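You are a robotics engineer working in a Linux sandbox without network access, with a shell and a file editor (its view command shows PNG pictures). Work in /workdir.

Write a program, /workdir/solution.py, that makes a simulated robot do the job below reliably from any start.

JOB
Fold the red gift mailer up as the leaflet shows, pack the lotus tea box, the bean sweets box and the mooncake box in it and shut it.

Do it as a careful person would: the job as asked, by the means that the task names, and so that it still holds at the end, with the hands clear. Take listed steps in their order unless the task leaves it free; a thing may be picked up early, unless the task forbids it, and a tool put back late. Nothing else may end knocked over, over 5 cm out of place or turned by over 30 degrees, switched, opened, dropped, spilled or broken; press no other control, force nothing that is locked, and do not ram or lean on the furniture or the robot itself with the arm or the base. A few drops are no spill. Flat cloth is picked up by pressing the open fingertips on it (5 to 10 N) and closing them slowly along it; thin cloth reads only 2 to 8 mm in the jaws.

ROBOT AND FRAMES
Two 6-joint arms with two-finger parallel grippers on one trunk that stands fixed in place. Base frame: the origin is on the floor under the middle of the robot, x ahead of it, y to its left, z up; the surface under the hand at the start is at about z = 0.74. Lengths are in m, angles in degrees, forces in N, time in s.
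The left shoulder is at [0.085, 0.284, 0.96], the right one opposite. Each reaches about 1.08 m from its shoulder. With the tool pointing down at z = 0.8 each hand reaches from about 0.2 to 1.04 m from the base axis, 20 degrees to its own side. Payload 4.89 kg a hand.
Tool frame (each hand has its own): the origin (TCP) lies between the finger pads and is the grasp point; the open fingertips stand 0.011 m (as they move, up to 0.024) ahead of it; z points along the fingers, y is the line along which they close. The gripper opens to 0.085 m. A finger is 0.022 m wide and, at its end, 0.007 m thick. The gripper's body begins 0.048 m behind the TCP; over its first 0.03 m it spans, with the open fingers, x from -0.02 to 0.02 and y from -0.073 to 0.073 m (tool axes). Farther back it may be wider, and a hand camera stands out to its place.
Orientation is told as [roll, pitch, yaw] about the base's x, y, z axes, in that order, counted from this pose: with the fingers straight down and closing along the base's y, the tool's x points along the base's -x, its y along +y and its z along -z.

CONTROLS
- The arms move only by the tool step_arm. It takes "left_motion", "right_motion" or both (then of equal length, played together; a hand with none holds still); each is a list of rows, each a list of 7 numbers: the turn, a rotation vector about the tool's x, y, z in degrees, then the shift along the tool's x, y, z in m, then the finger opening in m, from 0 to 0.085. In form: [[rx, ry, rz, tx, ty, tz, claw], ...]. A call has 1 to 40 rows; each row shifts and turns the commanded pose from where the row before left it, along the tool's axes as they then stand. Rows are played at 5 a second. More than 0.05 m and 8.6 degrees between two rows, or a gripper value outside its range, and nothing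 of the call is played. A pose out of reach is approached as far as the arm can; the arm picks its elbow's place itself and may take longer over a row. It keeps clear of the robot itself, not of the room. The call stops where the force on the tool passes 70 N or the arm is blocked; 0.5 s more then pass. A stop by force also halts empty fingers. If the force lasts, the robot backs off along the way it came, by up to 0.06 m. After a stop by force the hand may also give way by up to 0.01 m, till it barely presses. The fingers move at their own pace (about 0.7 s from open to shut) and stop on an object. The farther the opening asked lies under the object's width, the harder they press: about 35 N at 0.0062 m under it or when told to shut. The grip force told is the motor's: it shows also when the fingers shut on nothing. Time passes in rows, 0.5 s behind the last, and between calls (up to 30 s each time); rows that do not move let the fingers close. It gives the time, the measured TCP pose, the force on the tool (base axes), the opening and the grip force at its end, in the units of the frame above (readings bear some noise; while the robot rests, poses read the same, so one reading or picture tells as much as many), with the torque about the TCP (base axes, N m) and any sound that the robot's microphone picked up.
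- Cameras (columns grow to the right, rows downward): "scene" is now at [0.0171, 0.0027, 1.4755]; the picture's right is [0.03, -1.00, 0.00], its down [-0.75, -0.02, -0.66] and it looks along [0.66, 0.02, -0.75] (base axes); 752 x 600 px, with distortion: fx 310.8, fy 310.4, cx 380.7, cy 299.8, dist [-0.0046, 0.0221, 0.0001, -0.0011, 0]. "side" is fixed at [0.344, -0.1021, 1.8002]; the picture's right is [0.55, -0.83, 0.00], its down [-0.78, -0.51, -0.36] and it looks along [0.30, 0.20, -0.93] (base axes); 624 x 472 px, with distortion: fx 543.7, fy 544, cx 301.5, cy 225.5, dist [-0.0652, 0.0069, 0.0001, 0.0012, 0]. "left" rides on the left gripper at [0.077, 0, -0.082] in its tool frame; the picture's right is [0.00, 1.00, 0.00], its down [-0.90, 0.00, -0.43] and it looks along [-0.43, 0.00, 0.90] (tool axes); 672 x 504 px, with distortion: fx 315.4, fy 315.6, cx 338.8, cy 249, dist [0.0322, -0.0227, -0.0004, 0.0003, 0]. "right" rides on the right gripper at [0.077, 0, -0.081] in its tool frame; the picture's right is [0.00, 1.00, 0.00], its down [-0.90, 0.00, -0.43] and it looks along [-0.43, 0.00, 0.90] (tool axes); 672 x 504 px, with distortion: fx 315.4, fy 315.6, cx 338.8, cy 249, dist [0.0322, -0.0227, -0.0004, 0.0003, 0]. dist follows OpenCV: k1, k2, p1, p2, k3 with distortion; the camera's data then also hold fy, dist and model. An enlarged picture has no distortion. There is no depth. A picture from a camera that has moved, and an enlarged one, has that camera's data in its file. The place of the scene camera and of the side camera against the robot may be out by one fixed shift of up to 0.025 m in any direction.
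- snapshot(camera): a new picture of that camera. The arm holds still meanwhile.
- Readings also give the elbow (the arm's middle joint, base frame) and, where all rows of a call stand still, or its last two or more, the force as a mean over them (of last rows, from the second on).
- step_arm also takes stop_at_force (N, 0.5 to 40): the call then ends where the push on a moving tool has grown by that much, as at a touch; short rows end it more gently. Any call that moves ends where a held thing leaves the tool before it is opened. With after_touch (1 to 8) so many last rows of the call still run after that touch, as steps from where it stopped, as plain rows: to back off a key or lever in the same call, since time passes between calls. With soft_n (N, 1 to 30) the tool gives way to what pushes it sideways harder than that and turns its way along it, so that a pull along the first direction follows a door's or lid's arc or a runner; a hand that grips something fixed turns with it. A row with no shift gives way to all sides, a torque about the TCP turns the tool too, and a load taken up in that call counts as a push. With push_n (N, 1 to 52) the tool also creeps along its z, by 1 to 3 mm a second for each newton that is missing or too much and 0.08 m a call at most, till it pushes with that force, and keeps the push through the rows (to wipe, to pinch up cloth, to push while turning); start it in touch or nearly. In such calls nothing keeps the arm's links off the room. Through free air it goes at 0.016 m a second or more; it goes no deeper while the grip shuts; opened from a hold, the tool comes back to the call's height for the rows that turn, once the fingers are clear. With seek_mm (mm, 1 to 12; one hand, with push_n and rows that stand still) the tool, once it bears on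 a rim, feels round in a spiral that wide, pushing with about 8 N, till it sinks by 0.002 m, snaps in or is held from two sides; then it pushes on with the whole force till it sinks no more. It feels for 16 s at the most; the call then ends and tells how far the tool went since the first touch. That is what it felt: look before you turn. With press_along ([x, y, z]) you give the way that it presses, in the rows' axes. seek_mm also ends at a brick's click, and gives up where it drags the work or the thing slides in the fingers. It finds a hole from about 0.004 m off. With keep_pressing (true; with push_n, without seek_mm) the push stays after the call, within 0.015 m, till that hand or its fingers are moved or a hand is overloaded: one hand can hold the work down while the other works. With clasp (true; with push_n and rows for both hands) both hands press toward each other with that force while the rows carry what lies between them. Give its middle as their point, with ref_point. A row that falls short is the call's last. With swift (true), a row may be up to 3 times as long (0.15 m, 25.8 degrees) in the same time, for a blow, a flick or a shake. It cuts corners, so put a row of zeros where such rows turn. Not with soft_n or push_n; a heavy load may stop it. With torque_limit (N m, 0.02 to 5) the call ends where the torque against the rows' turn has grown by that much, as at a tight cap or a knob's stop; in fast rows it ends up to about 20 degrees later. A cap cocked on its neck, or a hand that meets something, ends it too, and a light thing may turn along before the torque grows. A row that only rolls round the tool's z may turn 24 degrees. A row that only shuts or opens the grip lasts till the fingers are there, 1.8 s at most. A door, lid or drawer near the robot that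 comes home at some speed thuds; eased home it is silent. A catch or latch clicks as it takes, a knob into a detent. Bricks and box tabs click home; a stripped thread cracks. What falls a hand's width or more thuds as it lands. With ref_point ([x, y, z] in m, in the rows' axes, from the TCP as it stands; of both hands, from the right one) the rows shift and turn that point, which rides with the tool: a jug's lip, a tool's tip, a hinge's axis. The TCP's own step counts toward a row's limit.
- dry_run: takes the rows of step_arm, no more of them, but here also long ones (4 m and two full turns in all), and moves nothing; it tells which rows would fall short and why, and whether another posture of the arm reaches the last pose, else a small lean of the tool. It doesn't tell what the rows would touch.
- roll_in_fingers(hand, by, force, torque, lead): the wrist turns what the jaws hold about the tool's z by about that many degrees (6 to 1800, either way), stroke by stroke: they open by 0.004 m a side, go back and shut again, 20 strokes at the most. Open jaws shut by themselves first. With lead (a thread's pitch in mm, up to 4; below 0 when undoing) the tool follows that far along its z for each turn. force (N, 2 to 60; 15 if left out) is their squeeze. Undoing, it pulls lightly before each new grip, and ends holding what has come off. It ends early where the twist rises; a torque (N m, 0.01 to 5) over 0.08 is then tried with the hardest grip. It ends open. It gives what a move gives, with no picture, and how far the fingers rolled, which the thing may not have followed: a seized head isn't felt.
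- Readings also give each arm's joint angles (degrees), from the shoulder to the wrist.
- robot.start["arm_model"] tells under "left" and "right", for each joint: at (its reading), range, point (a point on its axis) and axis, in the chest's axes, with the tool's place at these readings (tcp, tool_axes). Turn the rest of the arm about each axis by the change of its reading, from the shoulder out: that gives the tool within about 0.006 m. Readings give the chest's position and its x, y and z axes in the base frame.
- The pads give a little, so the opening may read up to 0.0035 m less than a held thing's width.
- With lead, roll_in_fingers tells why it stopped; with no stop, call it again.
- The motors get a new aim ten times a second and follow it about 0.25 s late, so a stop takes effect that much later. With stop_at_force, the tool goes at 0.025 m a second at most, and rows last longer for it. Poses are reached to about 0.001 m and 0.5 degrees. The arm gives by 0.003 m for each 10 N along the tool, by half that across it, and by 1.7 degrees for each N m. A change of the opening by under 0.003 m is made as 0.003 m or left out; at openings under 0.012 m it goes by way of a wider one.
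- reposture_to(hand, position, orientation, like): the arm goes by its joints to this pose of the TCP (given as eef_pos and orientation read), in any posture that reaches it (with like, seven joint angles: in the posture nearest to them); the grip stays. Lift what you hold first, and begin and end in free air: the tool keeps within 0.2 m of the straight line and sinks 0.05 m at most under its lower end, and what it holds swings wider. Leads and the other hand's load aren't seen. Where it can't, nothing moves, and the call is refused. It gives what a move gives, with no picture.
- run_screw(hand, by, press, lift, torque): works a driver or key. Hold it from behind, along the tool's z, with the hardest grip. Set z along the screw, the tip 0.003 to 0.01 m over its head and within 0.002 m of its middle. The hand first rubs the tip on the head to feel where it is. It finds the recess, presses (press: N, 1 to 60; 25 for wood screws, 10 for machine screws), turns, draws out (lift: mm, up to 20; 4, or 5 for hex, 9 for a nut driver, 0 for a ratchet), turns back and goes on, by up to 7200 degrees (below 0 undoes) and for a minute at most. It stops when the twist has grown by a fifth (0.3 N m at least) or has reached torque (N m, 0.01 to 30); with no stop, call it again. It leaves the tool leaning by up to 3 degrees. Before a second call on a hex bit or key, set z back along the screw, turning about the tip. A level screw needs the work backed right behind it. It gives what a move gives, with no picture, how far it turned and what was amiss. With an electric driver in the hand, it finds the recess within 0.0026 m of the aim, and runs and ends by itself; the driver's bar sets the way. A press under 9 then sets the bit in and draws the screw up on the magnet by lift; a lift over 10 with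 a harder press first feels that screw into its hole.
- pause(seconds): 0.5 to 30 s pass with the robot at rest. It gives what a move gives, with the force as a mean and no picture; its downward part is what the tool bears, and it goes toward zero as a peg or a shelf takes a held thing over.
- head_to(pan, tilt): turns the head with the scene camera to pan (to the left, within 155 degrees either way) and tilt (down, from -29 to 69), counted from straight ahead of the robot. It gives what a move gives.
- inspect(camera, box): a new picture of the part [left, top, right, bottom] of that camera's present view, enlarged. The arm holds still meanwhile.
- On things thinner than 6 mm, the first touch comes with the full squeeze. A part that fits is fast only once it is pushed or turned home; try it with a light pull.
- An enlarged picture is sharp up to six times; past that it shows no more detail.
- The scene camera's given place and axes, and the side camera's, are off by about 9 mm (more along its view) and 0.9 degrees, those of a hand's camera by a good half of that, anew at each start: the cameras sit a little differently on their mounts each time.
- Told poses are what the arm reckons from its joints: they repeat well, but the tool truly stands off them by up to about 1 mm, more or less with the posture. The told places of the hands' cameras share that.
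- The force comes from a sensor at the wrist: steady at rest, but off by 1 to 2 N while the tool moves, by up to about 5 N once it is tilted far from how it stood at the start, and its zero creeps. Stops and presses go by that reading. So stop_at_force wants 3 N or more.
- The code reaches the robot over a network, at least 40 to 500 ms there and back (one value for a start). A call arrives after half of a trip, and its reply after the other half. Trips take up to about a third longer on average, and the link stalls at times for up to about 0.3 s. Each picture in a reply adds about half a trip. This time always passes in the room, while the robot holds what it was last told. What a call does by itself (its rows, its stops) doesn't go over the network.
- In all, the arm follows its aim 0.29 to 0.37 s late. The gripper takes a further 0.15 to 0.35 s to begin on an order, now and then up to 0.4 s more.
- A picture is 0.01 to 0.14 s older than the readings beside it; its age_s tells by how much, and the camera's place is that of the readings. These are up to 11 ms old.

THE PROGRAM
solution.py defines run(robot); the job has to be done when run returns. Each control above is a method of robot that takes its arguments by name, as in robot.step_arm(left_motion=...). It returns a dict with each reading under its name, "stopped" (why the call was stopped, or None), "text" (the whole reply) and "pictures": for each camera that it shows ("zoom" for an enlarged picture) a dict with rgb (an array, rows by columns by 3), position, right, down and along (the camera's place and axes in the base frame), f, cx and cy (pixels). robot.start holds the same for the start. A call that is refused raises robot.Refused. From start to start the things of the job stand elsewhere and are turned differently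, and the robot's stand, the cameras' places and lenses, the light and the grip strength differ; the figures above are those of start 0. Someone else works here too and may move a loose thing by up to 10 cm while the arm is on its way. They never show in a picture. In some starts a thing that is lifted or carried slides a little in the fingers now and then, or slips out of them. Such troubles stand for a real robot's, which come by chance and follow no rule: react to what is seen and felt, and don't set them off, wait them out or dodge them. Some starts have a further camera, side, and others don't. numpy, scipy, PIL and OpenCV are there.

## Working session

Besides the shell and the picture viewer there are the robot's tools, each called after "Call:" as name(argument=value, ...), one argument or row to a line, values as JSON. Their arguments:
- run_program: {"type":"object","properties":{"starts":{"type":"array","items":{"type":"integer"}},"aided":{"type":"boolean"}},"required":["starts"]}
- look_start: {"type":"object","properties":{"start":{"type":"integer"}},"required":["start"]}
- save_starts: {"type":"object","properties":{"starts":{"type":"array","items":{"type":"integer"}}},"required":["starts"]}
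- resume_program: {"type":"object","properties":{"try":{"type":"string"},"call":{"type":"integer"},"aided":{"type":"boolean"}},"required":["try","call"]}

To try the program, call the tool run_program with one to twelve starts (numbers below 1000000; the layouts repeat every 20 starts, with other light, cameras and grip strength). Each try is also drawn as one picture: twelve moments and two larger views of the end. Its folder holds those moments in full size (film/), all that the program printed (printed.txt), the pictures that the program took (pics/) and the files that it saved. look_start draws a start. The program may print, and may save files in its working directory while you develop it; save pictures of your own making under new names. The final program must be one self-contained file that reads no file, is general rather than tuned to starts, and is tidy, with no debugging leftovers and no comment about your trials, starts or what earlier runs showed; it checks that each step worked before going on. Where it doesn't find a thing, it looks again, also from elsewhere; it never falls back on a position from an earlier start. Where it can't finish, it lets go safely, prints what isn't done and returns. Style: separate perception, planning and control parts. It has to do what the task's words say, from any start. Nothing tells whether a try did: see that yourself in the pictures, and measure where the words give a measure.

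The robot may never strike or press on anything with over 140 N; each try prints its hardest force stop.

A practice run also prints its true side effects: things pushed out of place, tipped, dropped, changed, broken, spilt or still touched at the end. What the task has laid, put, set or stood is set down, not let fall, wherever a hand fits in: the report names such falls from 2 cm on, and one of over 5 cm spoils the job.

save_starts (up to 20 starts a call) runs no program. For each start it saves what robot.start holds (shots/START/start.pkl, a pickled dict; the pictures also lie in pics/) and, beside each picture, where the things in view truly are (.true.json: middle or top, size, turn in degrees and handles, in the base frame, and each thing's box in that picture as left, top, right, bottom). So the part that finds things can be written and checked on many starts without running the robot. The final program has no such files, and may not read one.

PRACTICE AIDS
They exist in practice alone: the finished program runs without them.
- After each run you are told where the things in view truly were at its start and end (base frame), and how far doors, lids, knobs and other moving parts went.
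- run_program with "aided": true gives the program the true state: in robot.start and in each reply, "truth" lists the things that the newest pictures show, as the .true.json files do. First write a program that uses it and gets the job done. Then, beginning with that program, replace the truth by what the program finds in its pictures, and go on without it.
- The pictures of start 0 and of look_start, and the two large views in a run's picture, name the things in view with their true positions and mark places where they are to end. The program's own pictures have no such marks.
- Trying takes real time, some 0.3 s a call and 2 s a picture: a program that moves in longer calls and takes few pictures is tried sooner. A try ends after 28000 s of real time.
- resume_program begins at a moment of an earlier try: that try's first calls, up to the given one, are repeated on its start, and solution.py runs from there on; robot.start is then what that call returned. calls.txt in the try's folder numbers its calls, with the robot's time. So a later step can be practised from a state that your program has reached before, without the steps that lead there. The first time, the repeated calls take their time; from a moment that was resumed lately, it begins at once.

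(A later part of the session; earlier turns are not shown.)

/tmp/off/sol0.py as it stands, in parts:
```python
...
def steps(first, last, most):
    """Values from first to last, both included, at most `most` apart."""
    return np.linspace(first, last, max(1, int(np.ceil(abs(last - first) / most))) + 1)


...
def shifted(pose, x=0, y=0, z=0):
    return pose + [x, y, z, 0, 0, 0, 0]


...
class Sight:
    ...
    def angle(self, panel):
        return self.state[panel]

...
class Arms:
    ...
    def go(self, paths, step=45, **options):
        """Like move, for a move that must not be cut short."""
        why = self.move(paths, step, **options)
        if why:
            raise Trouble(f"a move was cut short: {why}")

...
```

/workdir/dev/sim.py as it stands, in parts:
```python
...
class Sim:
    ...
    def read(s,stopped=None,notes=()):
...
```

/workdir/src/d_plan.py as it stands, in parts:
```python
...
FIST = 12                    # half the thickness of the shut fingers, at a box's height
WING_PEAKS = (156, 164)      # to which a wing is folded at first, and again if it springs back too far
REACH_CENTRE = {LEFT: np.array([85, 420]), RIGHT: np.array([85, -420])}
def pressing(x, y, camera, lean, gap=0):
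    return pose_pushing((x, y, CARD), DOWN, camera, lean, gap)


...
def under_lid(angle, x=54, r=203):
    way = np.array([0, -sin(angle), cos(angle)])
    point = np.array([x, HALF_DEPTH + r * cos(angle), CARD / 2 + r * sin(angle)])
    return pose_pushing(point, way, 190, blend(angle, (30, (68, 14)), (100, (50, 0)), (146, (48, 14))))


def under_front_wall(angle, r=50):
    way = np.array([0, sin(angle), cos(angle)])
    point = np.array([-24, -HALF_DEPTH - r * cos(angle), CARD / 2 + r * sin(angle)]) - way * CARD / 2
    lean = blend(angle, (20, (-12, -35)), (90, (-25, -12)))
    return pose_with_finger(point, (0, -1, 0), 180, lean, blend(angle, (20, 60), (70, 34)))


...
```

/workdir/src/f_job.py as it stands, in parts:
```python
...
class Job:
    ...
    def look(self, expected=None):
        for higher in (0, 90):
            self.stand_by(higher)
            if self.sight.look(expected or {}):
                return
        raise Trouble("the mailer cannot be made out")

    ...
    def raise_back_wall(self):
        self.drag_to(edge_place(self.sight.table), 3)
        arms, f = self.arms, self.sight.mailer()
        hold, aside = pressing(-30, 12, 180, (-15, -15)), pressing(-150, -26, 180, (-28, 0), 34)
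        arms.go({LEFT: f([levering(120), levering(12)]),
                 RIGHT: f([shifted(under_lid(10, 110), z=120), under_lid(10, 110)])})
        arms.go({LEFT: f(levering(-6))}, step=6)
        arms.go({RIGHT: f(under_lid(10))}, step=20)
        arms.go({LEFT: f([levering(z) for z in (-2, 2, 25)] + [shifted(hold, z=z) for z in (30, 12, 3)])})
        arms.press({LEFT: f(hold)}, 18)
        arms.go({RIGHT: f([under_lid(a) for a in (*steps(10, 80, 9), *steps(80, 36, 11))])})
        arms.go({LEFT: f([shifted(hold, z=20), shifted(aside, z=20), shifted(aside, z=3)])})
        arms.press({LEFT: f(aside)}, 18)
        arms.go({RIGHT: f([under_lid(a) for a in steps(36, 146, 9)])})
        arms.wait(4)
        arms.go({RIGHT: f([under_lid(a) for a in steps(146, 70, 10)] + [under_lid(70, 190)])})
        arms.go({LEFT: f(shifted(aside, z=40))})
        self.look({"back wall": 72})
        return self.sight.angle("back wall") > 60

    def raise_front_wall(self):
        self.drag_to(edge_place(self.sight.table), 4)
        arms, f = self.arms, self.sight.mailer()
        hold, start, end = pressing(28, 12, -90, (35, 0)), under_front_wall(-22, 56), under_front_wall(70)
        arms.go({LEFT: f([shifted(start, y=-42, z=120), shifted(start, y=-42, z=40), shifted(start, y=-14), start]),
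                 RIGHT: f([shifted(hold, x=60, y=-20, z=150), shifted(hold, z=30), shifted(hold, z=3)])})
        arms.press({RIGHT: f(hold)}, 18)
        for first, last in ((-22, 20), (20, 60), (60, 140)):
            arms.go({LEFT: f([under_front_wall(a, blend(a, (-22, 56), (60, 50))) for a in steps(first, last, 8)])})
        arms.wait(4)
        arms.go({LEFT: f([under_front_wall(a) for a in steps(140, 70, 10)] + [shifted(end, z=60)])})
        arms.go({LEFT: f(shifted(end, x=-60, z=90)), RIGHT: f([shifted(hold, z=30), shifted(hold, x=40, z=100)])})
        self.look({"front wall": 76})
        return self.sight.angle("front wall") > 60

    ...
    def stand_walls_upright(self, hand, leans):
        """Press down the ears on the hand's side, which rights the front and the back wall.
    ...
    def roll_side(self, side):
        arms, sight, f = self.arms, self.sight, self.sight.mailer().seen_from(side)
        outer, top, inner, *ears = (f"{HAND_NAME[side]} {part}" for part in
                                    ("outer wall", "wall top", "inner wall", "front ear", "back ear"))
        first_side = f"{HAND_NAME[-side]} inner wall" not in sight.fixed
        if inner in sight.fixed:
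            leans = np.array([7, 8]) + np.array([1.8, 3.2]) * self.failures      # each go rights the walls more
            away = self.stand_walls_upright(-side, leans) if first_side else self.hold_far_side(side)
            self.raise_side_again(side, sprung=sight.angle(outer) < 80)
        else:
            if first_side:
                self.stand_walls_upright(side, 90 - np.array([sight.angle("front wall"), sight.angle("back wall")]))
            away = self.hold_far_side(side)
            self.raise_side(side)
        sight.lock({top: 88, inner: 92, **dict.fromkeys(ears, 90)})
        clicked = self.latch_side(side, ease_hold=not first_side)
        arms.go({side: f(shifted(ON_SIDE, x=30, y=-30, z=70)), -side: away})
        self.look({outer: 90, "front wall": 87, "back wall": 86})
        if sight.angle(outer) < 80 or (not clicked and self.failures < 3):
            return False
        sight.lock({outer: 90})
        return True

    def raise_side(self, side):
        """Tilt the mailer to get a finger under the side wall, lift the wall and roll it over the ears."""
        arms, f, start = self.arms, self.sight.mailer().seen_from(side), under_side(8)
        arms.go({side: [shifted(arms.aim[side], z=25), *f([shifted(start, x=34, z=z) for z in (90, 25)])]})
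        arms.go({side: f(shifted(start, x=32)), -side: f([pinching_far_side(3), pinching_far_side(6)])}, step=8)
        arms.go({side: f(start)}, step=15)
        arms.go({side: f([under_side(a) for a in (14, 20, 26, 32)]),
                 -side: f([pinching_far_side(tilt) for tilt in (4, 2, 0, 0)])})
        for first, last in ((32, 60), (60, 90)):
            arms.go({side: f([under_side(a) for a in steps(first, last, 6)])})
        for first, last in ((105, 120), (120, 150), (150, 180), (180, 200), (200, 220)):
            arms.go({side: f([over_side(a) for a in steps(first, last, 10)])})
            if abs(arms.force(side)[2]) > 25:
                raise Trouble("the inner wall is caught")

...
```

```bash
cd /workdir; awk '/^-- roll the right/{c++} c==1' runs/027_start65/full.txt | cut -c1-150 | head -75; echo; awk '/^-- roll the right/{c++} c==2' runs/027_start64/full.txt | cut -c1-150 | head -45
```

```text
-- roll the right wall over its ears
#144 t262 R 93,-0,73.1 F-0,0,1 w70 @594,-2,-91 
#145 t264 R 93,0,61.6 F0,1,6 w62 @594,-2,-91 fw80 bw77
#146 t265 R 93,0,62.7 F-1,0,7 w70 @594,-2,-91 fw76 bw74
#147 t266 R 93,0,61.9 F-1,0,7 w70 @594,-2,-91 fw78
#148 t268 R 92,-0,59.5 F-1,1,6 w62 @594,-2,-91 fw84 bw82
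#149 t273 R 93,-1,58.1 F-1,1,5 w55 @594,-2,-91 fw86 bw85
#150 t279 R 93,-2,57.3 F-1,0,7 w50 @594,-2,-91 fw88 lid-2 bw87
#151 t284 R 93,-2,56.4 F-1,0,7 w44 @594,-2,-91 fw90 lid-4 bw89
#152 t288 L -89,7,16.6 F-1,-0,1 w30 | R 93,-2,56.5 F0,-0,8 w44 @594,-2,-91 
#153 t290 L -90,7,15.9 F-3,-0,1 w3 | R 93,-2,56.6 F0,1,8 w44 @594,-2,-91 lbe91 lfe90
#154 t295 L -90,8,15.7 F-1,-1,1 w3 | R 244,-2,35.3 F-2,2,3 @593,-3,-91 lid-1
#155 t297 L -91,6,16.3 F-0,-0,1 w3 | R 243,2,9.9 F-2,2,3 @593,-2,-92 tilt6 low6
#156 t298 L -90,8,16.5 F-0,-0,1 w3 | R 210,-1,10.0 F-2,2,3 @593,-2,-91 tilt6 
#157 t299 L -90,7,15.9 F-1,-0,2 w3 | R 192,-2,53.9 F-2,2,1 @593,-3,-91 tilt1 low1 row26 rwt8 riw7
#158 t301 L -91,6,15.8 F-2,-0,1 w3 | R 164,1,86.2 F-1,2,1 w24 @593,-3,-92 tilt1 row53
#159 t303 L -91,7,15.8 F-2,-0,1 w3 | R 125,-2,108.0 F-1,1,0 w60 @593,-3,-91 row82 rbe89
#160 t304 L -90,6,15.7 F-3,-0,1 w3 | R 104,1,87.0 F0,2,2 w60 @593,-2,-92 rfe90 row90 rwt17 riw13
#161 t306 L -90,6,15.7 F-2,-1,2 w3 | R 90,1,77.6 F0,1,2 w60 @593,-2,-92 rwt46
#162 t307 L -90,7,15.7 F-1,-1,2 w3 | R 80,1,63.7 F0,1,2 w60 @592,-2,-92 rwt75
#163 t308 L -89,7,15.7 F-1,-1,3 w3 | R 80,1,52.3 F0,0,2 w60 @592,-2,-92 rwt94 riw11
#164 t310 L -90,6,15.7 F0,-0,1 w3 | R 85,1,42.4 F-1,-0,3 w60 @593,-3,-92 rwt99 riw25
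#165 t311 L -90,6,15.7 F-0,-0,1 w3 | R 73,-0,31.6 F0,-0,2 w52 @593,-3,-92 riw33
#166 t313 L -90,8,15.7 F-0,-1,1 w3 | R 81,-1,30.1 F-0,0,1 w43 @593,-3,-91 lbe89 riw47
#167 t314 L -91,7,15.7 F-1,-0,0 w3 | R 85,-2,31.3 F1,-1,1 w34 @594,-4,-91 riw57
#168 t316 L -91,7,15.8 F0,-0,1 w3 | R 87,-2,32.8 F-1,-1,-0 w26 @594,-4,-91 riw62
#169 t317 L -91,7,15.7 F2,-1,1 w3 | R 86,-2,34.4 F-2,0,1 w20 @594,-5,-91 tilt1 rwt91 riw72
#170 t318 L -92,7,15.8 F3,-0,1 w3 | R 86,-2,34.7 F-4,-0,0 w17 @594,-6,-91 lfe88 rwt84 riw83
#171 t320 L -90,7,15.8 F-1,0,1 w3 | R 75,-1,31.0 F1,-0,1 w53 @594,-3,-91 rwt80 riw57
#172 t322 L -90,8,15.8 F-0,-0,2 w3 | R 83,-1,27.9 F1,-1,1 w50 @593,-3,-91 lfe90 rwt85 riw64
#173 t323 L -90,8,15.8 F-1,-1,1 w3 | R 87,-1,29.2 F1,-1,-0 w40 @593,-3,-91 rwt89 riw68
#174 t324 L -91,7,15.9 F-0,-0,1 w3 | R 88,-2,33.1 F1,-1,-0 w26 @594,-4,-91 riw74
#175 t325 L -90,7,15.8 F-1,-0,1 w3 | R 89,-2,33.7 F0,-0,0 w17 @594,-3,-91 rwt76 riw95
#176 t327 L -91,8,15.9 F1,-0,0 w3 | R 88,-1,34.9 F-3,-0,-0 w14 @593,-4,-91 tilt1 rwt74 riw98
#177 t329 L -90,8,15.8 F-1,-0,0 w3 | R 76,-1,30.4 F1,-0,1 w52 @593,-3,-91 row88 rwt72 riw68
#178 t330 L -90,8,15.8 F-1,-1,2 w3 | R 84,-1,26.5 F2,-1,1 w52 @593,-3,-91 rwt80 riw73
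#179 t331 L -90,7,15.8 F-1,-1,2 w3 | R 88,-2,28.4 F2,-1,1 w43 @594,-3,-91 riw78
#180 t333 L -90,7,15.8 F-0,-0,1 w3 | R 91,-2,32.8 F1,-1,1 w26 @594,-3,-91 rwt82 riw85
#181 t335 L -90,7,15.8 F-1,-0,1 w3 | R 90,-2,33.7 F1,-0,0 w18 @594,-3,-91 rwt76 riw94
#182 t336 L -91,7,15.9 F2,-0,1 w3 | R 88,-2,34.9 F-2,-0,-0 w14 @594,-5,-91 tilt1 rwt74 riw99 stopped in row 1 (right hand): the held thing left the to
#183 t336 L -90,7,16.0 F-0,-0,1 w3 | R 88,-2,34.2 F-1,-1,1 w14 @594,-4,-91 
#184 t338 L -90,8,15.9 F-1,-1,1 w3 | R 74,-1,30.4 F1,-0,0 w53 @593,-3,-91 rwt68 riw69
#185 t340 L -90,8,15.9 F-1,-1,0 w3 | R 82,-0,27.2 F2,-1,1 w49 @593,-3,-91 row90 rwt76 riw74
#186 t341 L -90,8,15.9 F-1,-1,0 w3 | R 86,-1,28.8 F2,-1,1 w40 @593,-3,-91 rwt78 riw79
#187 t343 L -90,8,15.9 F-1,-0,1 w3 | R 88,-0,32.6 F1,-1,0 w26 @593,-4,-91 rwt80 riw85
#188 t344 L -90,8,15.9 F-1,0,1 w3 | R 89,-0,33.1 F1,-0,0 w16 @593,-3,-91 rwt72 riw100
#189 t346 L -90,8,15.9 F0,-0,1 w3 | R 88,-1,34.0 F-1,1,0 w13 @593,-4,-91 tilt1 
#190 t348 L -91,8,15.9 F-0,-0,1 w3 | R 88,-1,34.8 F0,0,0 w30 @593,-4,-91 
#191 t350 L -91,8,15.9 F-0,-0,1 w3 | R 92,-1,95.2 F-0,0,-0 w64 @593,-4,-91 
#192 t352 L -92,-33,126.6 F-0,-0,0 w30 | R 118,-31,135.6 F-1,0,-0 @593,-4,-91 lbe82 lfe86
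#193 t355  @593,-4,-91 
  look True 0.73 [-0.4 -0.1] -1.0 row88(89) fw90 bw87
#195 t355 right wall ove: False F8 @593,-4,-91 rfe90 fw89 bw88 row89 rwt72 riw101 rbe90  stopped in row 1 (right hand): the held thing left the tool; 

-- roll the right wall over its ears
#195 t357 L -90,1,71.4 F1,-0,0 w55 @587,0,-89 bw76
#196 t359 L -91,1,60.2 F1,-1,2 w55 @587,0,-89 
#197 t360 L -91,1,59.7 F1,0,6 w55 @587,0,-89 
#198 t361 L -90,1,58.4 F1,-0,7 w56 @587,0,-89 bw78 fw82
#199 t366 L -90,0,56.3 F-0,0,6 w51 @587,0,-89 bw82 fw85
#200 t372 L -90,-0,55.9 F-0,0,5 w49 @587,0,-89 
#201 t378 L -90,-1,55.3 F-0,1,6 w46 @587,0,-89 bw85 fw87
#202 t384 L -90,-1,54.9 F0,1,6 w43 @587,0,-89 
#203 t386 L -90,-1,55.0 F0,1,6 w43 | R 111,-4,64.0 F-1,1,-0 w85 @587,0,-89 rbe83
#204 t388 L -90,-1,55.0 F-0,1,6 w43 | R 69,-2,86.6 F1,1,-0 w85 @587,0,-89 row87 rbe89 rfe89
#205 t390 L -91,-3,55.2 F-1,1,6 w43 | R 67,-2,74.8 F-0,-0,0 w70 @587,0,-90 
#206 t392 L -91,-3,55.3 F-0,0,6 w43 | R 69,-1,64.3 F0,1,0 w58 @587,0,-90 
#207 t394 L -91,-3,55.3 F-0,0,6 w43 | R 69,-2,58.0 F0,-0,1 w54 @587,0,-90 
#208 t396 L -90,-3,55.3 F0,0,6 w43 | R 74,-1,31.3 F0,0,1 w52 @587,0,-90 riw89 rwt48 row89
#209 t398 L -90,-3,55.3 F0,0,7 w43 | R 83,-1,29.6 F0,1,1 w44 @587,0,-90 riw98 rwt52
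#210 t399 L -90,-3,55.3 F-0,0,7 w43 | R 87,-1,30.5 F-1,0,0 w34 @587,0,-90 riw105
#211 t401 L -90,-3,55.3 F0,0,7 w43 | R 88,-1,32.7 F-2,1,0 w26 @587,0,-90 riw108 rwt54
#212 t402 L -92,-3,55.2 F-1,-0,6 w43 | R 89,-1,34.5 F0,0,-0 w16 @587,-1,-90 tilt1 riw115
#213 t404 L -93,-3,55.2 F-0,0,6 w43 | R 90,-1,34.2 F1,-0,0 w9 @587,-2,-90 tilt1 riw120 rwt59
#214 t406 L -92,-3,55.2 F-0,0,6 w43 | R 90,-1,33.9 F-0,-0,0 w9 @587,-2,-90 tilt1 
#215 t408 L -92,-4,55.3 F0,1,5 w43 | R 90,0,26.2 F4,-5,28 w9 @587,-2,-90 riw117 rwt63
#216 t410 L -92,-3,55.2 F-0,0,6 w43 | R 87,-1,19.9 F-0,-0,0 w15 @587,-2,-90 riw113 rwt60
#217 t412 L -91,-3,55.2 F0,0,6 w43 | R 90,-1,19.6 F-0,0,0 w9 @587,-1,-90 riw119
#218 t413 L -91,-3,55.2 F0,0,6 w43 | R 88,-2,19.5 F0,0,2 w14 @587,-1,-90 riw114
#219 t414 L -91,-3,55.2 F0,0,6 w43 | R 89,-1,12.6 F-0,0,2 w14 @587,-1,-90 
#220 t415 L -91,-3,55.2 F-0,0,6 w43 | R 90,-1,11.8 F-1,0,0 w9 @587,-1,-90 riw119
#221 t416 L -91,-3,55.2 F1,0,6 w43 | R 88,-2,11.1 F-1,0,1 w14 @587,-1,-90 riw114
#222 t418 L -91,-3,55.2 F0,0,6 w43 | R 88,-2,12.2 F-1,0,1 w30 @587,-1,-90 riw107 rwt58
#223 t420 L -91,-3,55.3 F-0,0,6 w43 | R 94,-2,95.8 F-0,0,0 w65 @587,-1,-90 riw71 rwt38 row51 rbe84 rfe85
#224 t422 L -91,-3,55.2 F0,0,7 w43 | R 90,-1,70.5 F0,1,1 @587,-1,-90 riw75
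#225 t424 L -91,-3,55.3 F0,0,6 w43 | R 90,-1,65.7 F-0,-2,12 @587,-1,-90 riw79 rwt41
#226 t425 L -91,-4,55.2 F0,-0,6 w43 | R 90,-1,65.4 F-1,-2,14 @587,-1,-90 
#227 t426 L -91,-3,55.3 F0,0,6 w43 | R 90,-2,94.5 F0,0,0 @587,-1,-90 riw71 rwt38 row49
#228 t427 L -91,-3,55.2 F0,0,6 w43 | R 90,-1,70.4 F0,0,1 @587,-1,-90 riw76
#229 t428 L -91,-4,55.3 F0,1,5 w43 | R 89,-1,65.1 F-1,-3,20 @587,-1,-90 riw80 rwt41
#230 t429 L -91,-3,55.2 F0,0,6 w43 | R 90,-1,95.3 F0,0,0 @587,-1,-90 riw71 rwt38
#231 t430 L -91,-3,55.2 F0,1,6 w43 | R 90,-1,70.9 F-0,0,0 @587,-1,-90 riw76 rwt40
#232 t432 L -91,-4,55.3 F1,1,5 w43 | R 89,-1,65.2 F-1,-6,27 @587,-1,-90 riw81
#233 t433 L -91,-3,55.3 F0,0,6 w43 | R 90,-1,94.5 F-0,0,0 @587,-1,-90 riw71 rwt38
#234 t435 L -117,-19,130.9 F0,0,0 w42 | R 120,-31,136.1 F-1,0,0 @587,-1,-90 rbe81
#235 t439  @587,-1,-90 
  look True 0.68 [-2.  -0.8] 0.1 row49(48) fw80 bw75
#237 t439 right wall ove: False F28 @587,-1,-90 bw86 riw71 fw88 row48 
```

```bash
cd /workdir; for r in 025 026 027; do for d in runs/${r}_start*; do echo "$d: $(awk '/^-- roll the right/{c++} c==1' $d/full.txt | sed -n 2,11p | grep -o ' [bf]w[0-9]*\| w[0-9][0-9]' | tr -d '\n')"; done; done; cat dev/x7.py
```

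```text
runs/025_start20:  w72 w73 w73 w64 fw83 bw79 w57 fw86 bw82 w50 fw89 bw85 w44 fw91 w39 bw88 w30 w39 w39
runs/025_start21:  w70 w70 w70 w71 bw75 fw77 w62 bw80 fw82 w56 bw83 fw84 w48 bw86 fw88 w44 bw84 fw85 w39 bw87 fw87 w30 w39
runs/025_start26:  w68 w68 w69 w69 fw78 bw75 w62 fw83 bw81 w54 fw87 bw85 w46 bw87 w43 fw90 w37 bw89 w30 w37
runs/025_start28:  w70 w70 w70 w71 bw76 fw78 w64 bw81 fw83 w57 bw85 fw86 w49 bw87 fw89 w44 w38 bw89 fw91 w30 w38
runs/025_start29:  w68 w69 w69 w69 fw78 bw76 w60 fw83 bw82 w54 fw86 bw84 w48 w43 fw88 w37 fw90 bw87 w30 w37
runs/025_start30:  w69 w69 w68 fw78 bw76 w69 fw80 bw78 w61 fw84 bw83 w52 fw87 bw86 w48 w42 fw90 bw88 w36 w30 w36 fw88
runs/025_start33:  w71 w69 w69 fw78 w69 fw80 bw76 w55 fw88 bw84 w55 w50 bw86 w40 fw92 w39 w30 w39
runs/025_start34:  w67 w68 w68 w69 bw75 w63 fw82 bw80 w54 fw86 bw84 w48 fw88 bw86 w44 w36 fw91 w30 w36
runs/025_start36:  w68 w69 w69 bw76 w69 fw79 w61 fw85 bw83 w56 fw87 bw86 w48 w44 fw89 w39 bw88 w30 w38
runs/025_start37:  w67 w67 w68 fw77 w68 fw79 bw76 w60 fw83 bw81 w56 fw85 bw83 w46 fw88 bw87 w44 w38 w30 w38
runs/025_start44:  w67 w68 w69 bw75 w69 fw79 w62 bw81 fw83 w55 bw84 fw86 w49 bw86 fw88 w44 bw88 fw90 w39 w30 w39
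runs/025_start72:  w69 w70 w69 fw79 bw77 w69 w61 fw85 bw83 w56 w48 fw90 bw86 w42 w37 bw88 w30 w37
runs/026_start20:  w68 w69 w69 fw77 w70 fw79 bw77 w62 fw84 bw82 w55 fw86 bw85 w50 fw88 w45 bw87 w30 w45 w45
runs/026_start39:  w69 w70 w70 w62 bw80 fw82 w53 bw82 fw84 w47 bw85 fw87 w44 w30 w44 w44
runs/026_start40:  w68 w69 w69 fw78 w69 fw81 bw79 w60 fw85 bw83 w54 fw88 bw86 w48 w43 fw91 bw88 w30 w43 w43
runs/026_start41:  w69 w67 w68 fw79 w59 bw80 fw84 w53 bw84 fw87 w46 bw86 fw89 w44 bw83 w30 w44 w44
runs/026_start42:  w68 w69 w69 w70 fw79 bw75 w61 fw84 bw81 w53 fw88 bw85 w49 w43 bw87 w30 w43 w43
runs/026_start43:  w68 w68 w68 bw77 fw79 w68 w61 bw81 fw83 w53 bw86 fw86 w48 fw88 w43 w30 w43 w43
runs/026_start44:  w70 w69 w69 w62 bw81 fw82 w55 bw84 fw86 w49 bw82 w44 bw85 w30 w45 w45 fw88
runs/026_start45:  w68 w68 w69 w70 fw78 w64 bw81 fw82 w55 bw84 fw86 w48 bw86 fw88 w44 w30 w44 w44
runs/026_start46:  w69 w70 w69 bw75 w70 fw78 w62 fw83 bw82 w53 fw87 bw86 w49 w44 fw89 bw88 w30 w44 w44
runs/026_start47:  w68 w68 w68 w68 fw80 bw77 w60 fw85 bw82 w54 fw87 bw84 w46 fw90 bw87 w43 w30 w43 w43
runs/026_start49:  w69 w70 w70 fw76 w71 fw79 bw77 w62 fw84 bw82 w56 fw86 bw85 w50 bw83 w45 fw88 bw86 w30 w45 w45
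runs/026_start51:  w69 w70 w70 fw77 w69 bw79 fw81 w60 bw84 fw86 w53 bw86 w48 fw89 w42 bw88 fw91 w30 w42 w42
runs/027_start41:  w69 w67 w68 bw75 fw78 w68 w60 bw82 fw85 w55 bw85 w47 bw88 fw90 w44 w30 w43 w43
runs/027_start53:  w69 w70 w70 w61 fw81 bw79 w55 fw83 bw82 w47 fw86 bw85 w44 bw87 w30 w44 w44
runs/027_start54:  w68 w69 w69 w70 fw78 bw76 w63 fw82 bw81 w55 fw86 bw85 w48 fw88 bw88 w44 w30 w44 w44
runs/027_start56:  w68 w68 w69 w69 fw79 bw76 w65 fw82 bw80 w64 w62 bw82 w59 fw84 w30 w59 w59
runs/027_start57:  w69 w68 w68 fw77 w69 fw79 bw76 w68 bw78 w66 fw81 w65 bw80 w64 w30 w64 w64
runs/027_start59:  w68 w68 w69 w67 bw76 fw79 w65 w63 bw78 w63 w30 w63 w63
runs/027_start60:  w69 w60 fw81 bw79 w70 fw79 bw75 w70 w65 fw84 bw81 w64 w60 fw86 bw84 w60 w30 w60 w60
runs/027_start61:  w70 w71 w71 fw75 w62 fw84 bw83 w60 w52 fw88 bw86 w42 w32 w30 w32 w32
runs/027_start62:  w68 w68 w69 fw77 w59 fw82 bw79 w50 fw86 bw84 w41 fw84 bw87 w36 fw82 w30 w36 w36
runs/027_start63:  w68 w69 w69 w69 fw80 bw77 w58 fw86 bw83 w49 fw89 bw86 w42 w36 bw88 w30 w36 w36
runs/027_start64:  w69 w70 w70 w62 bw80 fw81 w54 bw82 fw84 w45 bw86 fw88 w44 bw81 w30 w44 w44
runs/027_start65:  w70 w62 fw80 bw77 w70 fw76 bw74 w70 fw78 w62 fw84 bw82 w55 fw86 bw85 w50 fw88 bw87 w44 fw90 bw89 w30 w44 w44
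def tune(J):
    global NEARLY_UPRIGHT
    mode={56:1,57:1,59:1,60:1,61:2,62:2,63:2,64:3,65:3}.get(SID,0); print('  calib mode',mode)
    real=J.stand_walls_upright; n=[0]; keep=NEARLY_UPRIGHT.copy()
    def stand(hand,leans):
        global NEARLY_UPRIGHT
        n[0]+=1
        if n[0]==1 and mode in(1,2): NEARLY_UPRIGHT=np.array([(11.+SID%2*2,11.+SID%2*2),(-2.5,3.)][mode-1])
        r=real(hand,leans); NEARLY_UPRIGHT=keep; return r
    J.stand_walls_upright=stand
    latch=J.latch_side; m=[0]
    def spoilt(side,ease_hold):
        if mode!=3 or side!=LEFT or m[0]: return latch(side,ease_hold)
        m[0]=1; f=J.sight.mailer().seen_from(side)
        J.arms.go({side:f([ROUND_SIDE,shifted(ROUND_SIDE,z=65)])},step=25); return False
    J.latch_side=spoilt
```

```bash
cd /workdir; awk '/^-- fold up the back/{c=1} /^-- fold in the left ears/{c=0} c==1' runs/027_start64/full.txt | cut -c1-150 | tail -52; for d in runs/02[67]_start*; do echo "$d $(grep -o ' bw1[0-9][0-9]' $d/full.txt | tr -d '\n') $(grep -o ' fw1[0-9][0-9]' $d/full.txt | tr -d '\n') | $(grep 'back wall: \|front wall: ' $d/log.txt | grep -o ' [bf]w[0-9]*' | tr -d '\n')"; done | head -12
```

```text
#82 t122 L -30,-107,-1.2 F0,-2,2 | R 111,258,25.0 F-2,1,0 @507,1,-90 tilt8 fw-4
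#83 t123 L -30,-107,-1.3 F1,-1,2 | R 55,258,24.8 F-2,0,-0 @507,1,-90 tilt8 
#84 t126 L -29,12,11.9 F1,1,2 | R 55,258,24.7 F-1,0,0 @507,1,-90 tilt5 bw3 lid2 fw0
#85 t127 L -29,12,4.4 F-0,-0,6 | R 55,258,24.7 F-1,-0,-0 @507,1,-90 bw8 lid6
#86 t128 L -29,12,4.0 F-1,-3,17 | R 55,258,24.9 F-1,0,-0 @507,1,-90 
#87 t131 L -29,12,4.0 F-1,-3,17 | R 54,228,110.3 F-2,1,0 @507,1,-90 bw36 lid2 tf2
#88 t134 L -148,-25,11.7 F-0,0,-1 w34 | R 55,229,109.8 F-2,1,0 @506,2,-90 
#89 t135 L -148,-25,6.4 F1,-2,12 w34 | R 55,229,110.0 F-2,1,0 @506,2,-90 
#90 t136 L -148,-25,6.3 F1,-3,17 w35 | R 55,229,110.0 F-2,1,0 @506,2,-90 
#91 t140 L -148,-24,6.3 F1,-3,17 w35 | R 55,-105,124.3 F-1,1,1 @506,2,-90 lid13
#92 t144 L -148,-24,6.3 F1,-3,17 w35 | R 55,-105,124.3 F-1,0,1 @506,2,-90 lbe-3
#93 t148 L -148,-25,6.4 F0,-2,17 w35 @506,2,-90 lbe-1 bw76 lid1
#94 t149 L -148,-26,48.9 F1,-0,-1 w34 @506,2,-90 
#95 t153  @506,2,-90 
  look True 0.84 [-1.2 -0.3] 0.3 bw76
#97 t153 back wall: True F17 @506,2,-90 bw76 tf2 
-- fold up the front wall
#98 t159 L -26,-85,-3.3 F0,1,0 w60 | R 28,11,10.2 F-0,-0,-0 @506,2,-90 
#99 t160 L -26,-85,-3.3 F-0,1,-1 w60 | R 28,12,4.0 F-0,-2,9 @506,2,-90 
#100 t161 L -26,-85,-3.2 F-0,0,-1 w60 | R 28,12,3.8 F-0,-3,15 @506,2,-90 
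#101 t163 L -26,-84,35.0 F-1,-1,-4 w61 | R 28,12,3.8 F-0,-2,16 @506,2,-90 fw25
#102 t165 L -25,-69,51.5 F1,-3,-4 w40 | R 27,11,4.0 F-1,2,14 @508,2,-90 fw59
#103 t168 L -24,-6,41.8 F1,-4,4 w35 | R 27,11,4.0 F-2,2,14 @508,2,-90 lfe-2 fw136 rfe-2
#104 t173 L -24,-6,41.5 F1,-4,3 w35 | R 27,11,4.0 F-2,2,14 @508,2,-90 lfe-4 rfe-4
#105 t175 L -25,-62,114.0 F0,0,-1 w34 | R 27,11,4.0 F-2,2,15 @508,2,-90 lfe-1 fw79 rfe-1
#106 t177 L -85,-62,143.9 F1,1,-0 w34 | R 68,10,107.7 F-1,0,-0 @507,2,-90 bw74
#107 t181  @507,2,-90 
  look True 0.85 [-1.4 -0.2] -0.5 fw72
#109 t181 front wall: True F16 @507,2,-90 bw74 fw79 
-- fold in the right ears
#110 t184 L -109,10,8.4 F1,0,-1 | R 110,7,8.3 F-0,0,0 @507,2,-90 
#111 t185 L -109,10,2.0 F-0,0,3 | R 110,7,3.1 F0,-1,6 @507,2,-90 
#112 t186 L -109,10,1.6 F-1,-2,8 | R 110,7,2.8 F0,-2,10 @507,2,-90 
#113 t189 L -109,11,1.4 F-1,-4,7 | R 110,11,2.6 F1,-4,12 @585,0,-90 
#114 t190 L -109,11,98.7 F0,0,-0 | R 110,12,98.4 F-0,0,-0 @585,0,-90 
#115 t192  @585,0,-90 
  look True 0.86 [-1.3 -0.3] 0.4 
#118 t197 L -24,-2,12.2 F0,-0,-1 | R 191,-99,130.9 F-1,0,-0 @585,0,-90 bw71
#119 t199 L -24,-2,6.3 F0,-3,10 | R 190,-100,131.0 F-1,0,-0 @585,0,-90 
#120 t200 L -24,-2,6.1 F-0,-4,16 | R 190,-100,131.1 F-1,-0,-0 @585,0,-90 
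#121 t201 L -24,-2,6.1 F1,-4,17 | R 117,-91,16.6 F-1,1,-0 @585,0,-90 
#122 t205 L -25,-2,5.9 F-0,-3,17 | R 65,-31,16.7 F0,1,0 @586,0,-89 fw75 rfe149
#123 t209 L -24,-2,5.9 F-0,-3,17 | R 65,-31,17.1 F-0,1,0 @586,0,-89 
#124 t211 L -24,-2,5.9 F-1,-2,17 | R 197,-37,96.3 F-1,0,-0 @586,0,-89 rfe84
#125 t213 L -24,-2,5.9 F-0,-2,17 | R 118,90,16.3 F-1,0,0 @586,0,-89 
#126 t217 L -24,-2,5.9 F-0,-2,17 | R 65,31,17.2 F0,-0,-0 @586,0,-89 bw74 rbe142
#127 t221 L -24,-2,5.9 F-0,-2,17 | R 65,31,17.2 F0,0,-0 @586,0,-89 
#128 t224 L -24,-2,5.9 F-1,-2,17 | R 199,32,96.7 F-1,1,-1 @586,0,-89 
#129 t225 L -64,-22,118.7 F1,0,-1 | R 199,33,96.1 F-1,1,-1 @586,0,-89 rbe81
#130 t229  @586,0,-89 
  look True 0.79 [-1.2  0.1] 0.1 rfe85(84) rbe81(81)
#132 t229 right ears: True F18 @586,0,-89 fw74 rbe81 rfe84 
runs/026_start20   fw137 |  bw76 fw79 bw74
runs/026_start39   fw136 |  bw76 bw74 fw79
runs/026_start40   fw137 |  bw76 fw79
runs/026_start41   fw137 |  bw76 fw80
runs/026_start42   fw137 |  bw76 fw80
runs/026_start43   fw137 |  bw76 fw80
runs/026_start44   fw138 |  bw76 fw80
runs/026_start45   fw138 |  bw76 fw80
runs/026_start46   fw137 |  bw76 fw79
runs/026_start47   fw137 |  bw76 fw79
runs/026_start49   fw136 |  bw76 fw79
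runs/026_start51   fw136 |  bw76 fw79
```

```bash
cd /workdir; cat dev/st.py; cat /tmp/a10.py; cat dev/mkres.py dev/x_res.py; wc dev/sim.py; grep -n "crease\|plast\|yield" dev/sim.py | head -20
```

```text
"""run stages on the stand-in; states are cached by name"""
import sys,os,time,builtins,copy,traceback; sys.path.insert(0,'/workdir/dev')
from sim import *
from build import source
os.makedirs('/tmp/off',exist_ok=True); os.chdir('/tmp/off')
ED=dict(zip([1,5,8,14,10,13,15,16,18,2,4,6,7,9,11,0,12,19,3,17],[.33]*4+[.38]*5+[.43]*6+[.48]*3+[.53]*2))
def load(extra=('x_dev.py',),full=False):
    G={'__name__':'sol'}; src=source(extra); f=f'/tmp/off/sol{os.getpid()%2}.py'; open(f,'w').write(src); exec(compile(src,f,'exec'),G); G['print']=lambda *a,**k:builtins.print(*a,flush=True)
    G['LID_HINGE'][1]+=2.5; G['BACKSTOP'][1]+=5; G['WING_PEAKS']=(160,164)
    if full: G['_full']=sys.stdout
    return G
FAR={'lotus tea box':(.62,-.45,0),'bean sweets box':(.62,.42,0),'mooncake box':(.74,.42,0)}
def new(edge=.415,y=0,yaw=-90,back=.027,**kw):
    kw.setdefault('boxes',FAR); S=Sim(18,pose=(edge+back,y,yaw),edge=edge,**kw); S.film=0.2; return S
def save(S,n): pickle.dump((S.edge,S.d.qpos.copy(),S.d.ctrl.copy(),S.d.mocap_pos.copy(),S.d.mocap_quat.copy(),S.cr.rest,S.cr.peak,S.cmd,S.aim,S.q,S.locked),open(f'/tmp/off/{n}.pkl','wb'))
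def restore(n,**kw):
    e,q,c,mp,mq,r,p,cmd,aim,Q,lk=pickle.load(open(f'/tmp/off/{n}.pkl','rb')); S=new(e,**kw)
    S.d.qpos[:]=q; S.d.qvel[:]=0; S.d.ctrl[:]=c; S.d.mocap_pos[:]=mp; S.d.mocap_quat[:]=mq; S.cr.rest=r; S.cr.peak=p; S.cmd=cmd; S.aim=aim; S.q=Q; S.locked=lk
    S.tick(0.05); S.start={**S.start,**S.read()}; S.frames=[]; return S
def play(G,S,first=0,last=15,name=None):
    J=G['devjob'](S); J.sight.sync(); todo=J.to_do; J.robot.old2=J.robot.angles(); J.robot.old=J.robot.angles()
    if first: J.overview=[0]; [J.sight.find_box(n,0) for n in BOX]
    if S.locked: J.sight.fixed={'x'}
    for i in range(first,last):
        J.to_do=[todo[i]]; J.work()
        if J.to_do: break
        if name: save(S,f'{name}{i+1}')
    return J
def sheet(S,times=None,n=6,cols=3,**kw):
    kw.setdefault('size',(420,340)); kw.setdefault('scale',800); kw.setdefault('az',200); kw.setdefault('el',25); kw.setdefault('centre',(S.edge+.04,0,.82)); S.sheet('/tmp/s.png',times=times,n=n,cols=cols,**kw)
import sys; sys.path.insert(0,'/workdir/dev')
from st import *
G=load(('x_dev.py','x7.py'),full=len(sys.argv)>2); G['SID']=int(sys.argv[1]); S=restore('L15_6')
dj=G['devjob']
def d2(S):
    J=dj(S); todo=J.to_do; G['tune'](J); J.to_do=todo
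    real=J.latch_side; n=[0]
    def latch(side,ease_hold):
        n[0]+=1
        if n[0]>1 or G['SID']<3: return real(side,ease_hold)
        f=J.sight.mailer().seen_from(side); J.arms.go({side:f([G['ROUND_SIDE'],G['shifted'](G['ROUND_SIDE'],z=65)])},step=25); return False
    J.latch_side=latch; return J
G['devjob']=d2; play(G,S,6,8)
"""mkres.py <run dir> <call> <step> [skip-until method] -> dev/x_res.py, presets the job for resume_program"""
import sys,glob,pickle,re,numpy as np
d,call,step=sys.argv[1],int(sys.argv[2]),int(sys.argv[3]); skip=sys.argv[4] if len(sys.argv)>4 else None
fs=sorted(glob.glob(f'/workdir/runs/{d}/look_*.pkl')); f=next((f for f in fs if int(f[-7:-4])>call),fs[-1]); D=pickle.load(open(f,'rb'))
m=re.search(r'edge ([\d.]+) ([-\d.]+)',open(f'/workdir/runs/{d}/log.txt').read())
open('/workdir/dev/x_res.py','w').write(f'''
def preset(J):
    V=J.sight; V.state={ {k:round(float(v),2) for k,v in D['state'].items()} }; V.fixed={D['fixed'] or 'set()'}
    V.mounts.update({{k:np.array(v) for k,v in { {k:v.round(3).tolist() for k,v in D['mounts'].items()} }.items()}}); V.table=Frame(({m[1]},0,740),{m[2]}); print('  calib edge {m[1]} {m[2]}')
    J.overview=[0]; J.to_do=J.to_do[{step}:]; skip={skip!r}
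    if skip:
        A=J.arms; f=getattr(J,skip); A.go=A.press=A.wait=lambda *a,**k:None
        def g(*a):
            del A.go,A.press,A.wait; setattr(J,skip,f); return f(*a)
        setattr(J,skip,g)
''')
print(f,D['fixed'])

def preset(J):
    V=J.sight; V.state={'x': 609.71, 'y': 1.12, 'z': 738.74, 'yaw': -90.49, 'front wall': 75.92, 'back wall': 73.55, 'lid': 0.0, 'tuck flap': 0.0, 'left front ear': 86.27, 'left back ear': 83.73, 'left lid wing': 0.0, 'left outer wall': 0.0, 'left wall top': 0.0, 'left inner wall': 0.0, 'right front ear': 85.87, 'right back ear': 80.25, 'right lid wing': 0.0, 'right outer wall': 0.0, 'right wall top': 0.0, 'right inner wall': 0.0}; V.fixed=set()
    V.mounts.update({k:np.array(v) for k,v in {'left': [0.229, 0.001, -0.259, -1.5, 3.959, 5.468], 'right': [0.12, 0.57, 0.18, 6.704, -3.745, -5.142], 'scene': [0.0, 0.0, 0.0, 0.0, 0.0, 0.0]}.items()}); V.table=Frame((532.0,0,740),-90.2); print('  calib edge 532.0 -90.2')
    J.overview=[0]; J.to_do=J.to_do[6:]; skip='latch_side'
    if skip:
        A=J.arms; f=getattr(J,skip); A.go=A.press=A.wait=lambda *a,**k:None
        def g(*a):
            del A.go,A.press,A.wait; setattr(J,skip,f); return f(*a)
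        setattr(J,skip,g)
  313  1529 24333 dev/sim.py
11:# name: parent, pivot, axis, polygons, crease length
86:    def __init__(s,start=18,pose=None,angles=None,edge=None,boxes=None,crease=Crease,mu=0.33,seed=0,noise=0.0003,lag=0.15,arms=True):
126:        s.cr=crease(np.array([PAN[n][4] for n in s.names])/1000); s.cr.names=s.names
```

```bash
cd /workdir; python3 - <<'E'
import re
p='src/f_job.py'; s=open(p).read()
s=s.replace("steps(36, 146, 9)","steps(36, BACK_PEAK, 9)").replace("steps(146, 70, 10)] + [under_lid(70, 190)]","steps(BACK_PEAK, 84, 10)] + [under_lid(84, 190)]")
s=s.replace("pressing(28, 12, -90, (35, 0)), under_front_wall(-22, 56), under_front_wall(70)","pressing(28, 17, -90, (35, 0)), under_front_wall(-22, 56), under_front_wall(80)")
s=s.replace("(20, 60), (60, 140)):","(20, 60), (60, FRONT_PEAK)):").replace("steps(140, 70, 10)] + [shifted(end","steps(FRONT_PEAK, 80, 10)] + [shifted(end")
s=s.replace('self.look({"back wall": 72})','self.look({"back wall": 88})').replace('self.look({"front wall": 76})','self.look({"front wall": 88})')
s=s.replace("""            if first_side:
                self.stand_walls_upright(side, 90 - np.array([sight.angle("front wall"), sight.angle("back wall")]))
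""","")
s=s.replace("arms.go({side: [shifted(arms.aim[side], z=25), *f([shifted(start, x=34, z=z) for z in (90, 25)])]})","arms.go({side: f([shifted(start, x=34, z=z) for z in (90, 25)])})")
open(p,'w').write(s)
p='src/d_plan.py'; s=open(p).read()
s=s.replace("WING_PEAKS =","FRONT_PEAK, BACK_PEAK = 158, 166\nWING_PEAKS =")
open(p,'w').write(s)
E
ls /tmp/off/*.pkl | tr '\n' ' '; cat /tmp/a2.py; sed -n 60,84p dev/sim.py
```

```text
/tmp/off/B.pkl /tmp/off/L0_1.pkl /tmp/off/L0_2.pkl /tmp/off/L0_3.pkl /tmp/off/L10_1.pkl /tmp/off/L10_2.pkl /tmp/off/L10_3.pkl /tmp/off/L11_1.pkl /tmp/off/L11_2.pkl /tmp/off/L11_3.pkl /tmp/off/L12_1.pkl /tmp/off/L12_2.pkl /tmp/off/L12_3.pkl /tmp/off/L13_1.pkl /tmp/off/L13_2.pkl /tmp/off/L13_3.pkl /tmp/off/L14_1.pkl /tmp/off/L14_2.pkl /tmp/off/L14_3.pkl /tmp/off/L15_1.pkl /tmp/off/L15_10.pkl /tmp/off/L15_11.pkl /tmp/off/L15_12.pkl /tmp/off/L15_13.pkl /tmp/off/L15_14.pkl /tmp/off/L15_2.pkl /tmp/off/L15_3.pkl /tmp/off/L15_4.pkl /tmp/off/L15_5.pkl /tmp/off/L15_6.pkl /tmp/off/L15_7.pkl /tmp/off/L15_8.pkl /tmp/off/L15_9.pkl /tmp/off/L16_1.pkl /tmp/off/L16_2.pkl /tmp/off/L16_3.pkl /tmp/off/L17_1.pkl /tmp/off/L17_2.pkl /tmp/off/L17_3.pkl /tmp/off/L18_1.pkl /tmp/off/L18_2.pkl /tmp/off/L18_3.pkl /tmp/off/L19_1.pkl /tmp/off/L19_2.pkl /tmp/off/L19_3.pkl /tmp/off/L1_1.pkl /tmp/off/L1_2.pkl /tmp/off/L1_3.pkl /tmp/off/L2_1.pkl /tmp/off/L2_2.pkl /tmp/off/L2_3.pkl /tmp/off/L3_1.pkl /tmp/off/L3_2.pkl /tmp/off/L3_3.pkl /tmp/off/L4_1.pkl /tmp/off/L4_2.pkl /tmp/off/L4_3.pkl /tmp/off/L5_1.pkl /tmp/off/L5_10.pkl /tmp/off/L5_11.pkl /tmp/off/L5_12.pkl /tmp/off/L5_13.pkl /tmp/off/L5_14.pkl /tmp/off/L5_2.pkl /tmp/off/L5_3.pkl /tmp/off/L5_4.pkl /tmp/off/L5_5.pkl /tmp/off/L5_6.pkl /tmp/off/L5_7.pkl /tmp/off/L5_8.pkl /tmp/off/L5_9.pkl /tmp/off/L6_1.pkl /tmp/off/L6_2.pkl /tmp/off/L6_3.pkl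 /tmp/off/L7_1.pkl /tmp/off/L7_2.pkl /tmp/off/L7_3.pkl /tmp/off/L8_1.pkl /tmp/off/L8_2.pkl /tmp/off/L8_3.pkl /tmp/off/L9_1.pkl /tmp/off/L9_2.pkl /tmp/off/L9_3.pkl /tmp/off/bw.pkl /tmp/off/creased.pkl /tmp/off/e1.pkl /tmp/off/ears.pkl /tmp/off/end.pkl /tmp/off/fw.pkl /tmp/off/packed.pkl /tmp/off/r1.pkl /tmp/off/rolled.pkl import sys; sys.path.insert(0,'/workdir/dev')
from st import *
G=load(full=len(sys.argv)>4); S=restore(sys.argv[1]+'_'+sys.argv[2]); play(G,S,int(sys.argv[2]),int(sys.argv[3]),sys.argv[1]+'_')
    <geom {c} name="{h}_palm" type="box" size="0.02 0.036 0.012" pos="0 0 -0.072"/>
    <geom {c} name="{h}_body" type="box" size="0.03 0.042 0.016" pos="0 0 -0.096"/>
    <geom {c} name="{h}_cyl" type="cylinder" size="0.039 0.045" pos="0 0 -0.15"/>
    <geom {c} name="{h}_cam" type="box" size="0.021 0.021 0.014" pos="0.082 0 -0.092" euler="0 -25.5 0"/>
    <geom {c} name="{h}_brk" type="box" size="0.03 0.012 0.004" pos="0.06 0 -0.115"/>'''
    for s in (1,-1):
        a0=np.degrees(np.arctan2(.037,.044))
        x+=f'''<body pos="0 {s*.0132} -0.0775" gravcomp="1"><joint name="{h}_l{s}" axis="{s} 0 0" armature="0.002" damping="0.1"/><inertial pos="0 0 0" mass="0.02" diaginertia="1e-5 1e-5 1e-5"/>
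        <geom {c} name="{h}_link{s}" type="box" size="0.0195 0.005 0.033" pos="0 {s*.0185} 0.022" euler="{-s*a0} 0 0"/>
        <body pos="0 {s*.037} 0.044" gravcomp="1"><joint name="{h}_f{s}" axis="{s} 0 0" armature="0.002" damping="0.1"/><inertial pos="0 0 0" mass="0.02" diaginertia="1e-5 1e-5 1e-5"/>
        <geom {c} name="{h}_pad{s}" type="box" size="0.011 0.0035 0.01875" pos="0 {-s*.0042} 0.02575" friction="0.7"/>
        <geom {c} name="{h}_fol{s}" type="mesh" mesh="fol{s}"/></body></body>
        <body pos="0 {s*.0306} -0.0835" gravcomp="1"><joint name="{h}_d{s}" axis="{s} 0 0" armature="0.002" damping="0.1"/><inertial pos="0 0 0" mass="0.02" diaginertia="1e-5 1e-5 1e-5"/>
        <geom {c} name="{h}_drv{s}" type="box" size="0.01 0.02 0.006" pos="0 {s*.016} -0.002"/>
        <geom {c} name="{h}_cpl{s}" type="box" size="0.009 0.006 0.028" pos="0 {s*.0345} 0.02" euler="{-s*7} 0 0"/></body>'''
    return x+'</body>'
class Crease:
    k=4.3; M=1.15; e=np.radians(11.3)
    def __init__(s,L): s.L=L; s.rest=np.zeros(len(L)); s.peak=np.zeros(len(L))
    def update(s,q):
        s.peak=np.maximum(s.peak,q); over=np.maximum(s.peak-s.e,0)
        s.rest=np.maximum(s.rest,0.47*over)
        s.rest+=np.maximum(0.635*np.maximum(q-s.e,0)-s.rest,0)*0.01/1.8
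        return np.minimum(s.k,s.M/np.maximum(s.peak-0.54*over,1e-3))*s.L,s.rest
class Sim:
```

```bash
cd /workdir; time python3 /tmp/a2.py L15 2 8 2>&1 | cut -c1-260
```

```text
#57 t111 back wall: True F26 @433,2,-95 bw77 lid20  
#74 t149 front wall: True F38 @460,0,-91 fw85  NEAR rcyl/rlw:2 rcyl/rlw:4 TOUCH rlink/fw:8.1 rcyl/rlw:3 rlink/fw:7.4 rlink/fw:5.1
#97 t199 right ears: True F25 @589,1,-90 rfe81 rbe82  NEAR lcpl/fw:6 TOUCH lcpl/fw:1.2 lcpl/fw:0 lcpl/lid:2.0 rlink/rfe:0.9 lcpl/fw:5 ldrv/lid:1 lcpl/lid:0 rlink/rfe:3.6 ldrv/lid:5 lcpl/lid:4 lcpl/llw:5
#110 t233 left ears: True F22 @589,0,-90 lfe82 lbe82  NEAR rcpl/lid:6 rcpl/fw:6 TOUCH rcpl/fw:0.7 rcpl/fw:0 rcpl/lid:1.2 llink/lfe:0.6 rcpl/fw:5 rcpl/lid:0 rdrv/lid:1 llink/lfe:1.8 rdrv/lid:6 rcpl/lid:4 rcpl/rlw:6
#153 t294 right wall ove: False F53 @590,0,-90 row49 rwt32 riw68  NEAR rcyl/tf:5 rcyl/tf:3 rcyl/tf:1 rcyl/tf:0 TOUCH rcyl/tf:0.2 rcyl/tf:0.1 rcyl/tf:0.4 rbody/tf:6 rbody/tf:4 rcyl/tf:2.3 rbody/tf:1 rcyl/tf:0.6 rcyl/tf:0.3 rbody/tf:2 rcyl/tf:0.5
#197 t355 right wall ove: False F46 @590,-2,-90 riw71  TOUCH lcpl/llw:0.2 NEAR lcpl/llw:1 ldrv/lid:1 ldrv/tf:5 ldrv/llw:1 lcpl/tf:6 lcpl/llw:0 lcpl/lid:2 ldrv/lid:2 lcpl/llw:0.6 lcpl/llw:0.9 lcpl/llw:1.4 lcpl/lid:1 lcpl/llw:1.1 lcpl/llw:1.0 lcpl/llw:0.5 lcpl/l
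#241 t415 right wall ove: False F48 @589,-3,-91   TOUCH lcpl/llw:0.1 NEAR lcpl/llw:0 lcpl/llw:0.2 ldrv/lid:1 ldrv/tf:5 ldrv/llw:1 lcpl/lid:2 lcpl/lid:1 lcpl/llw:0.9 lcpl/llw:1.3 lcpl/llw:2.1 lcpl/llw:1.1 lcpl/llw:0.8 lcpl/lid:0.6 lcpl/lid:0 lcpl/lid:1.2 lcpl/l
#284 t473 right wall ove: False F46 @587,-17,-92   TOUCH lcpl/llw:1.0 NEAR lcpl/llw:0 lcpl/llw:0.2 ldrv/lid:1 ldrv/tf:5 ldrv/llw:1 lcpl/lid:1 lcpl/tf:6 lcpl/llw:0.9 lcpl/llw:1.2 lcpl/llw:2.2 lcpl/llw:1.1 lcpl/llw:0.6 lcpl/llw:0.5 lcpl/lid:0.9 lcpl/lid:0 lcpl/l
real	0m44.294s
user	0m44.211s
sys	0m0.098s
```

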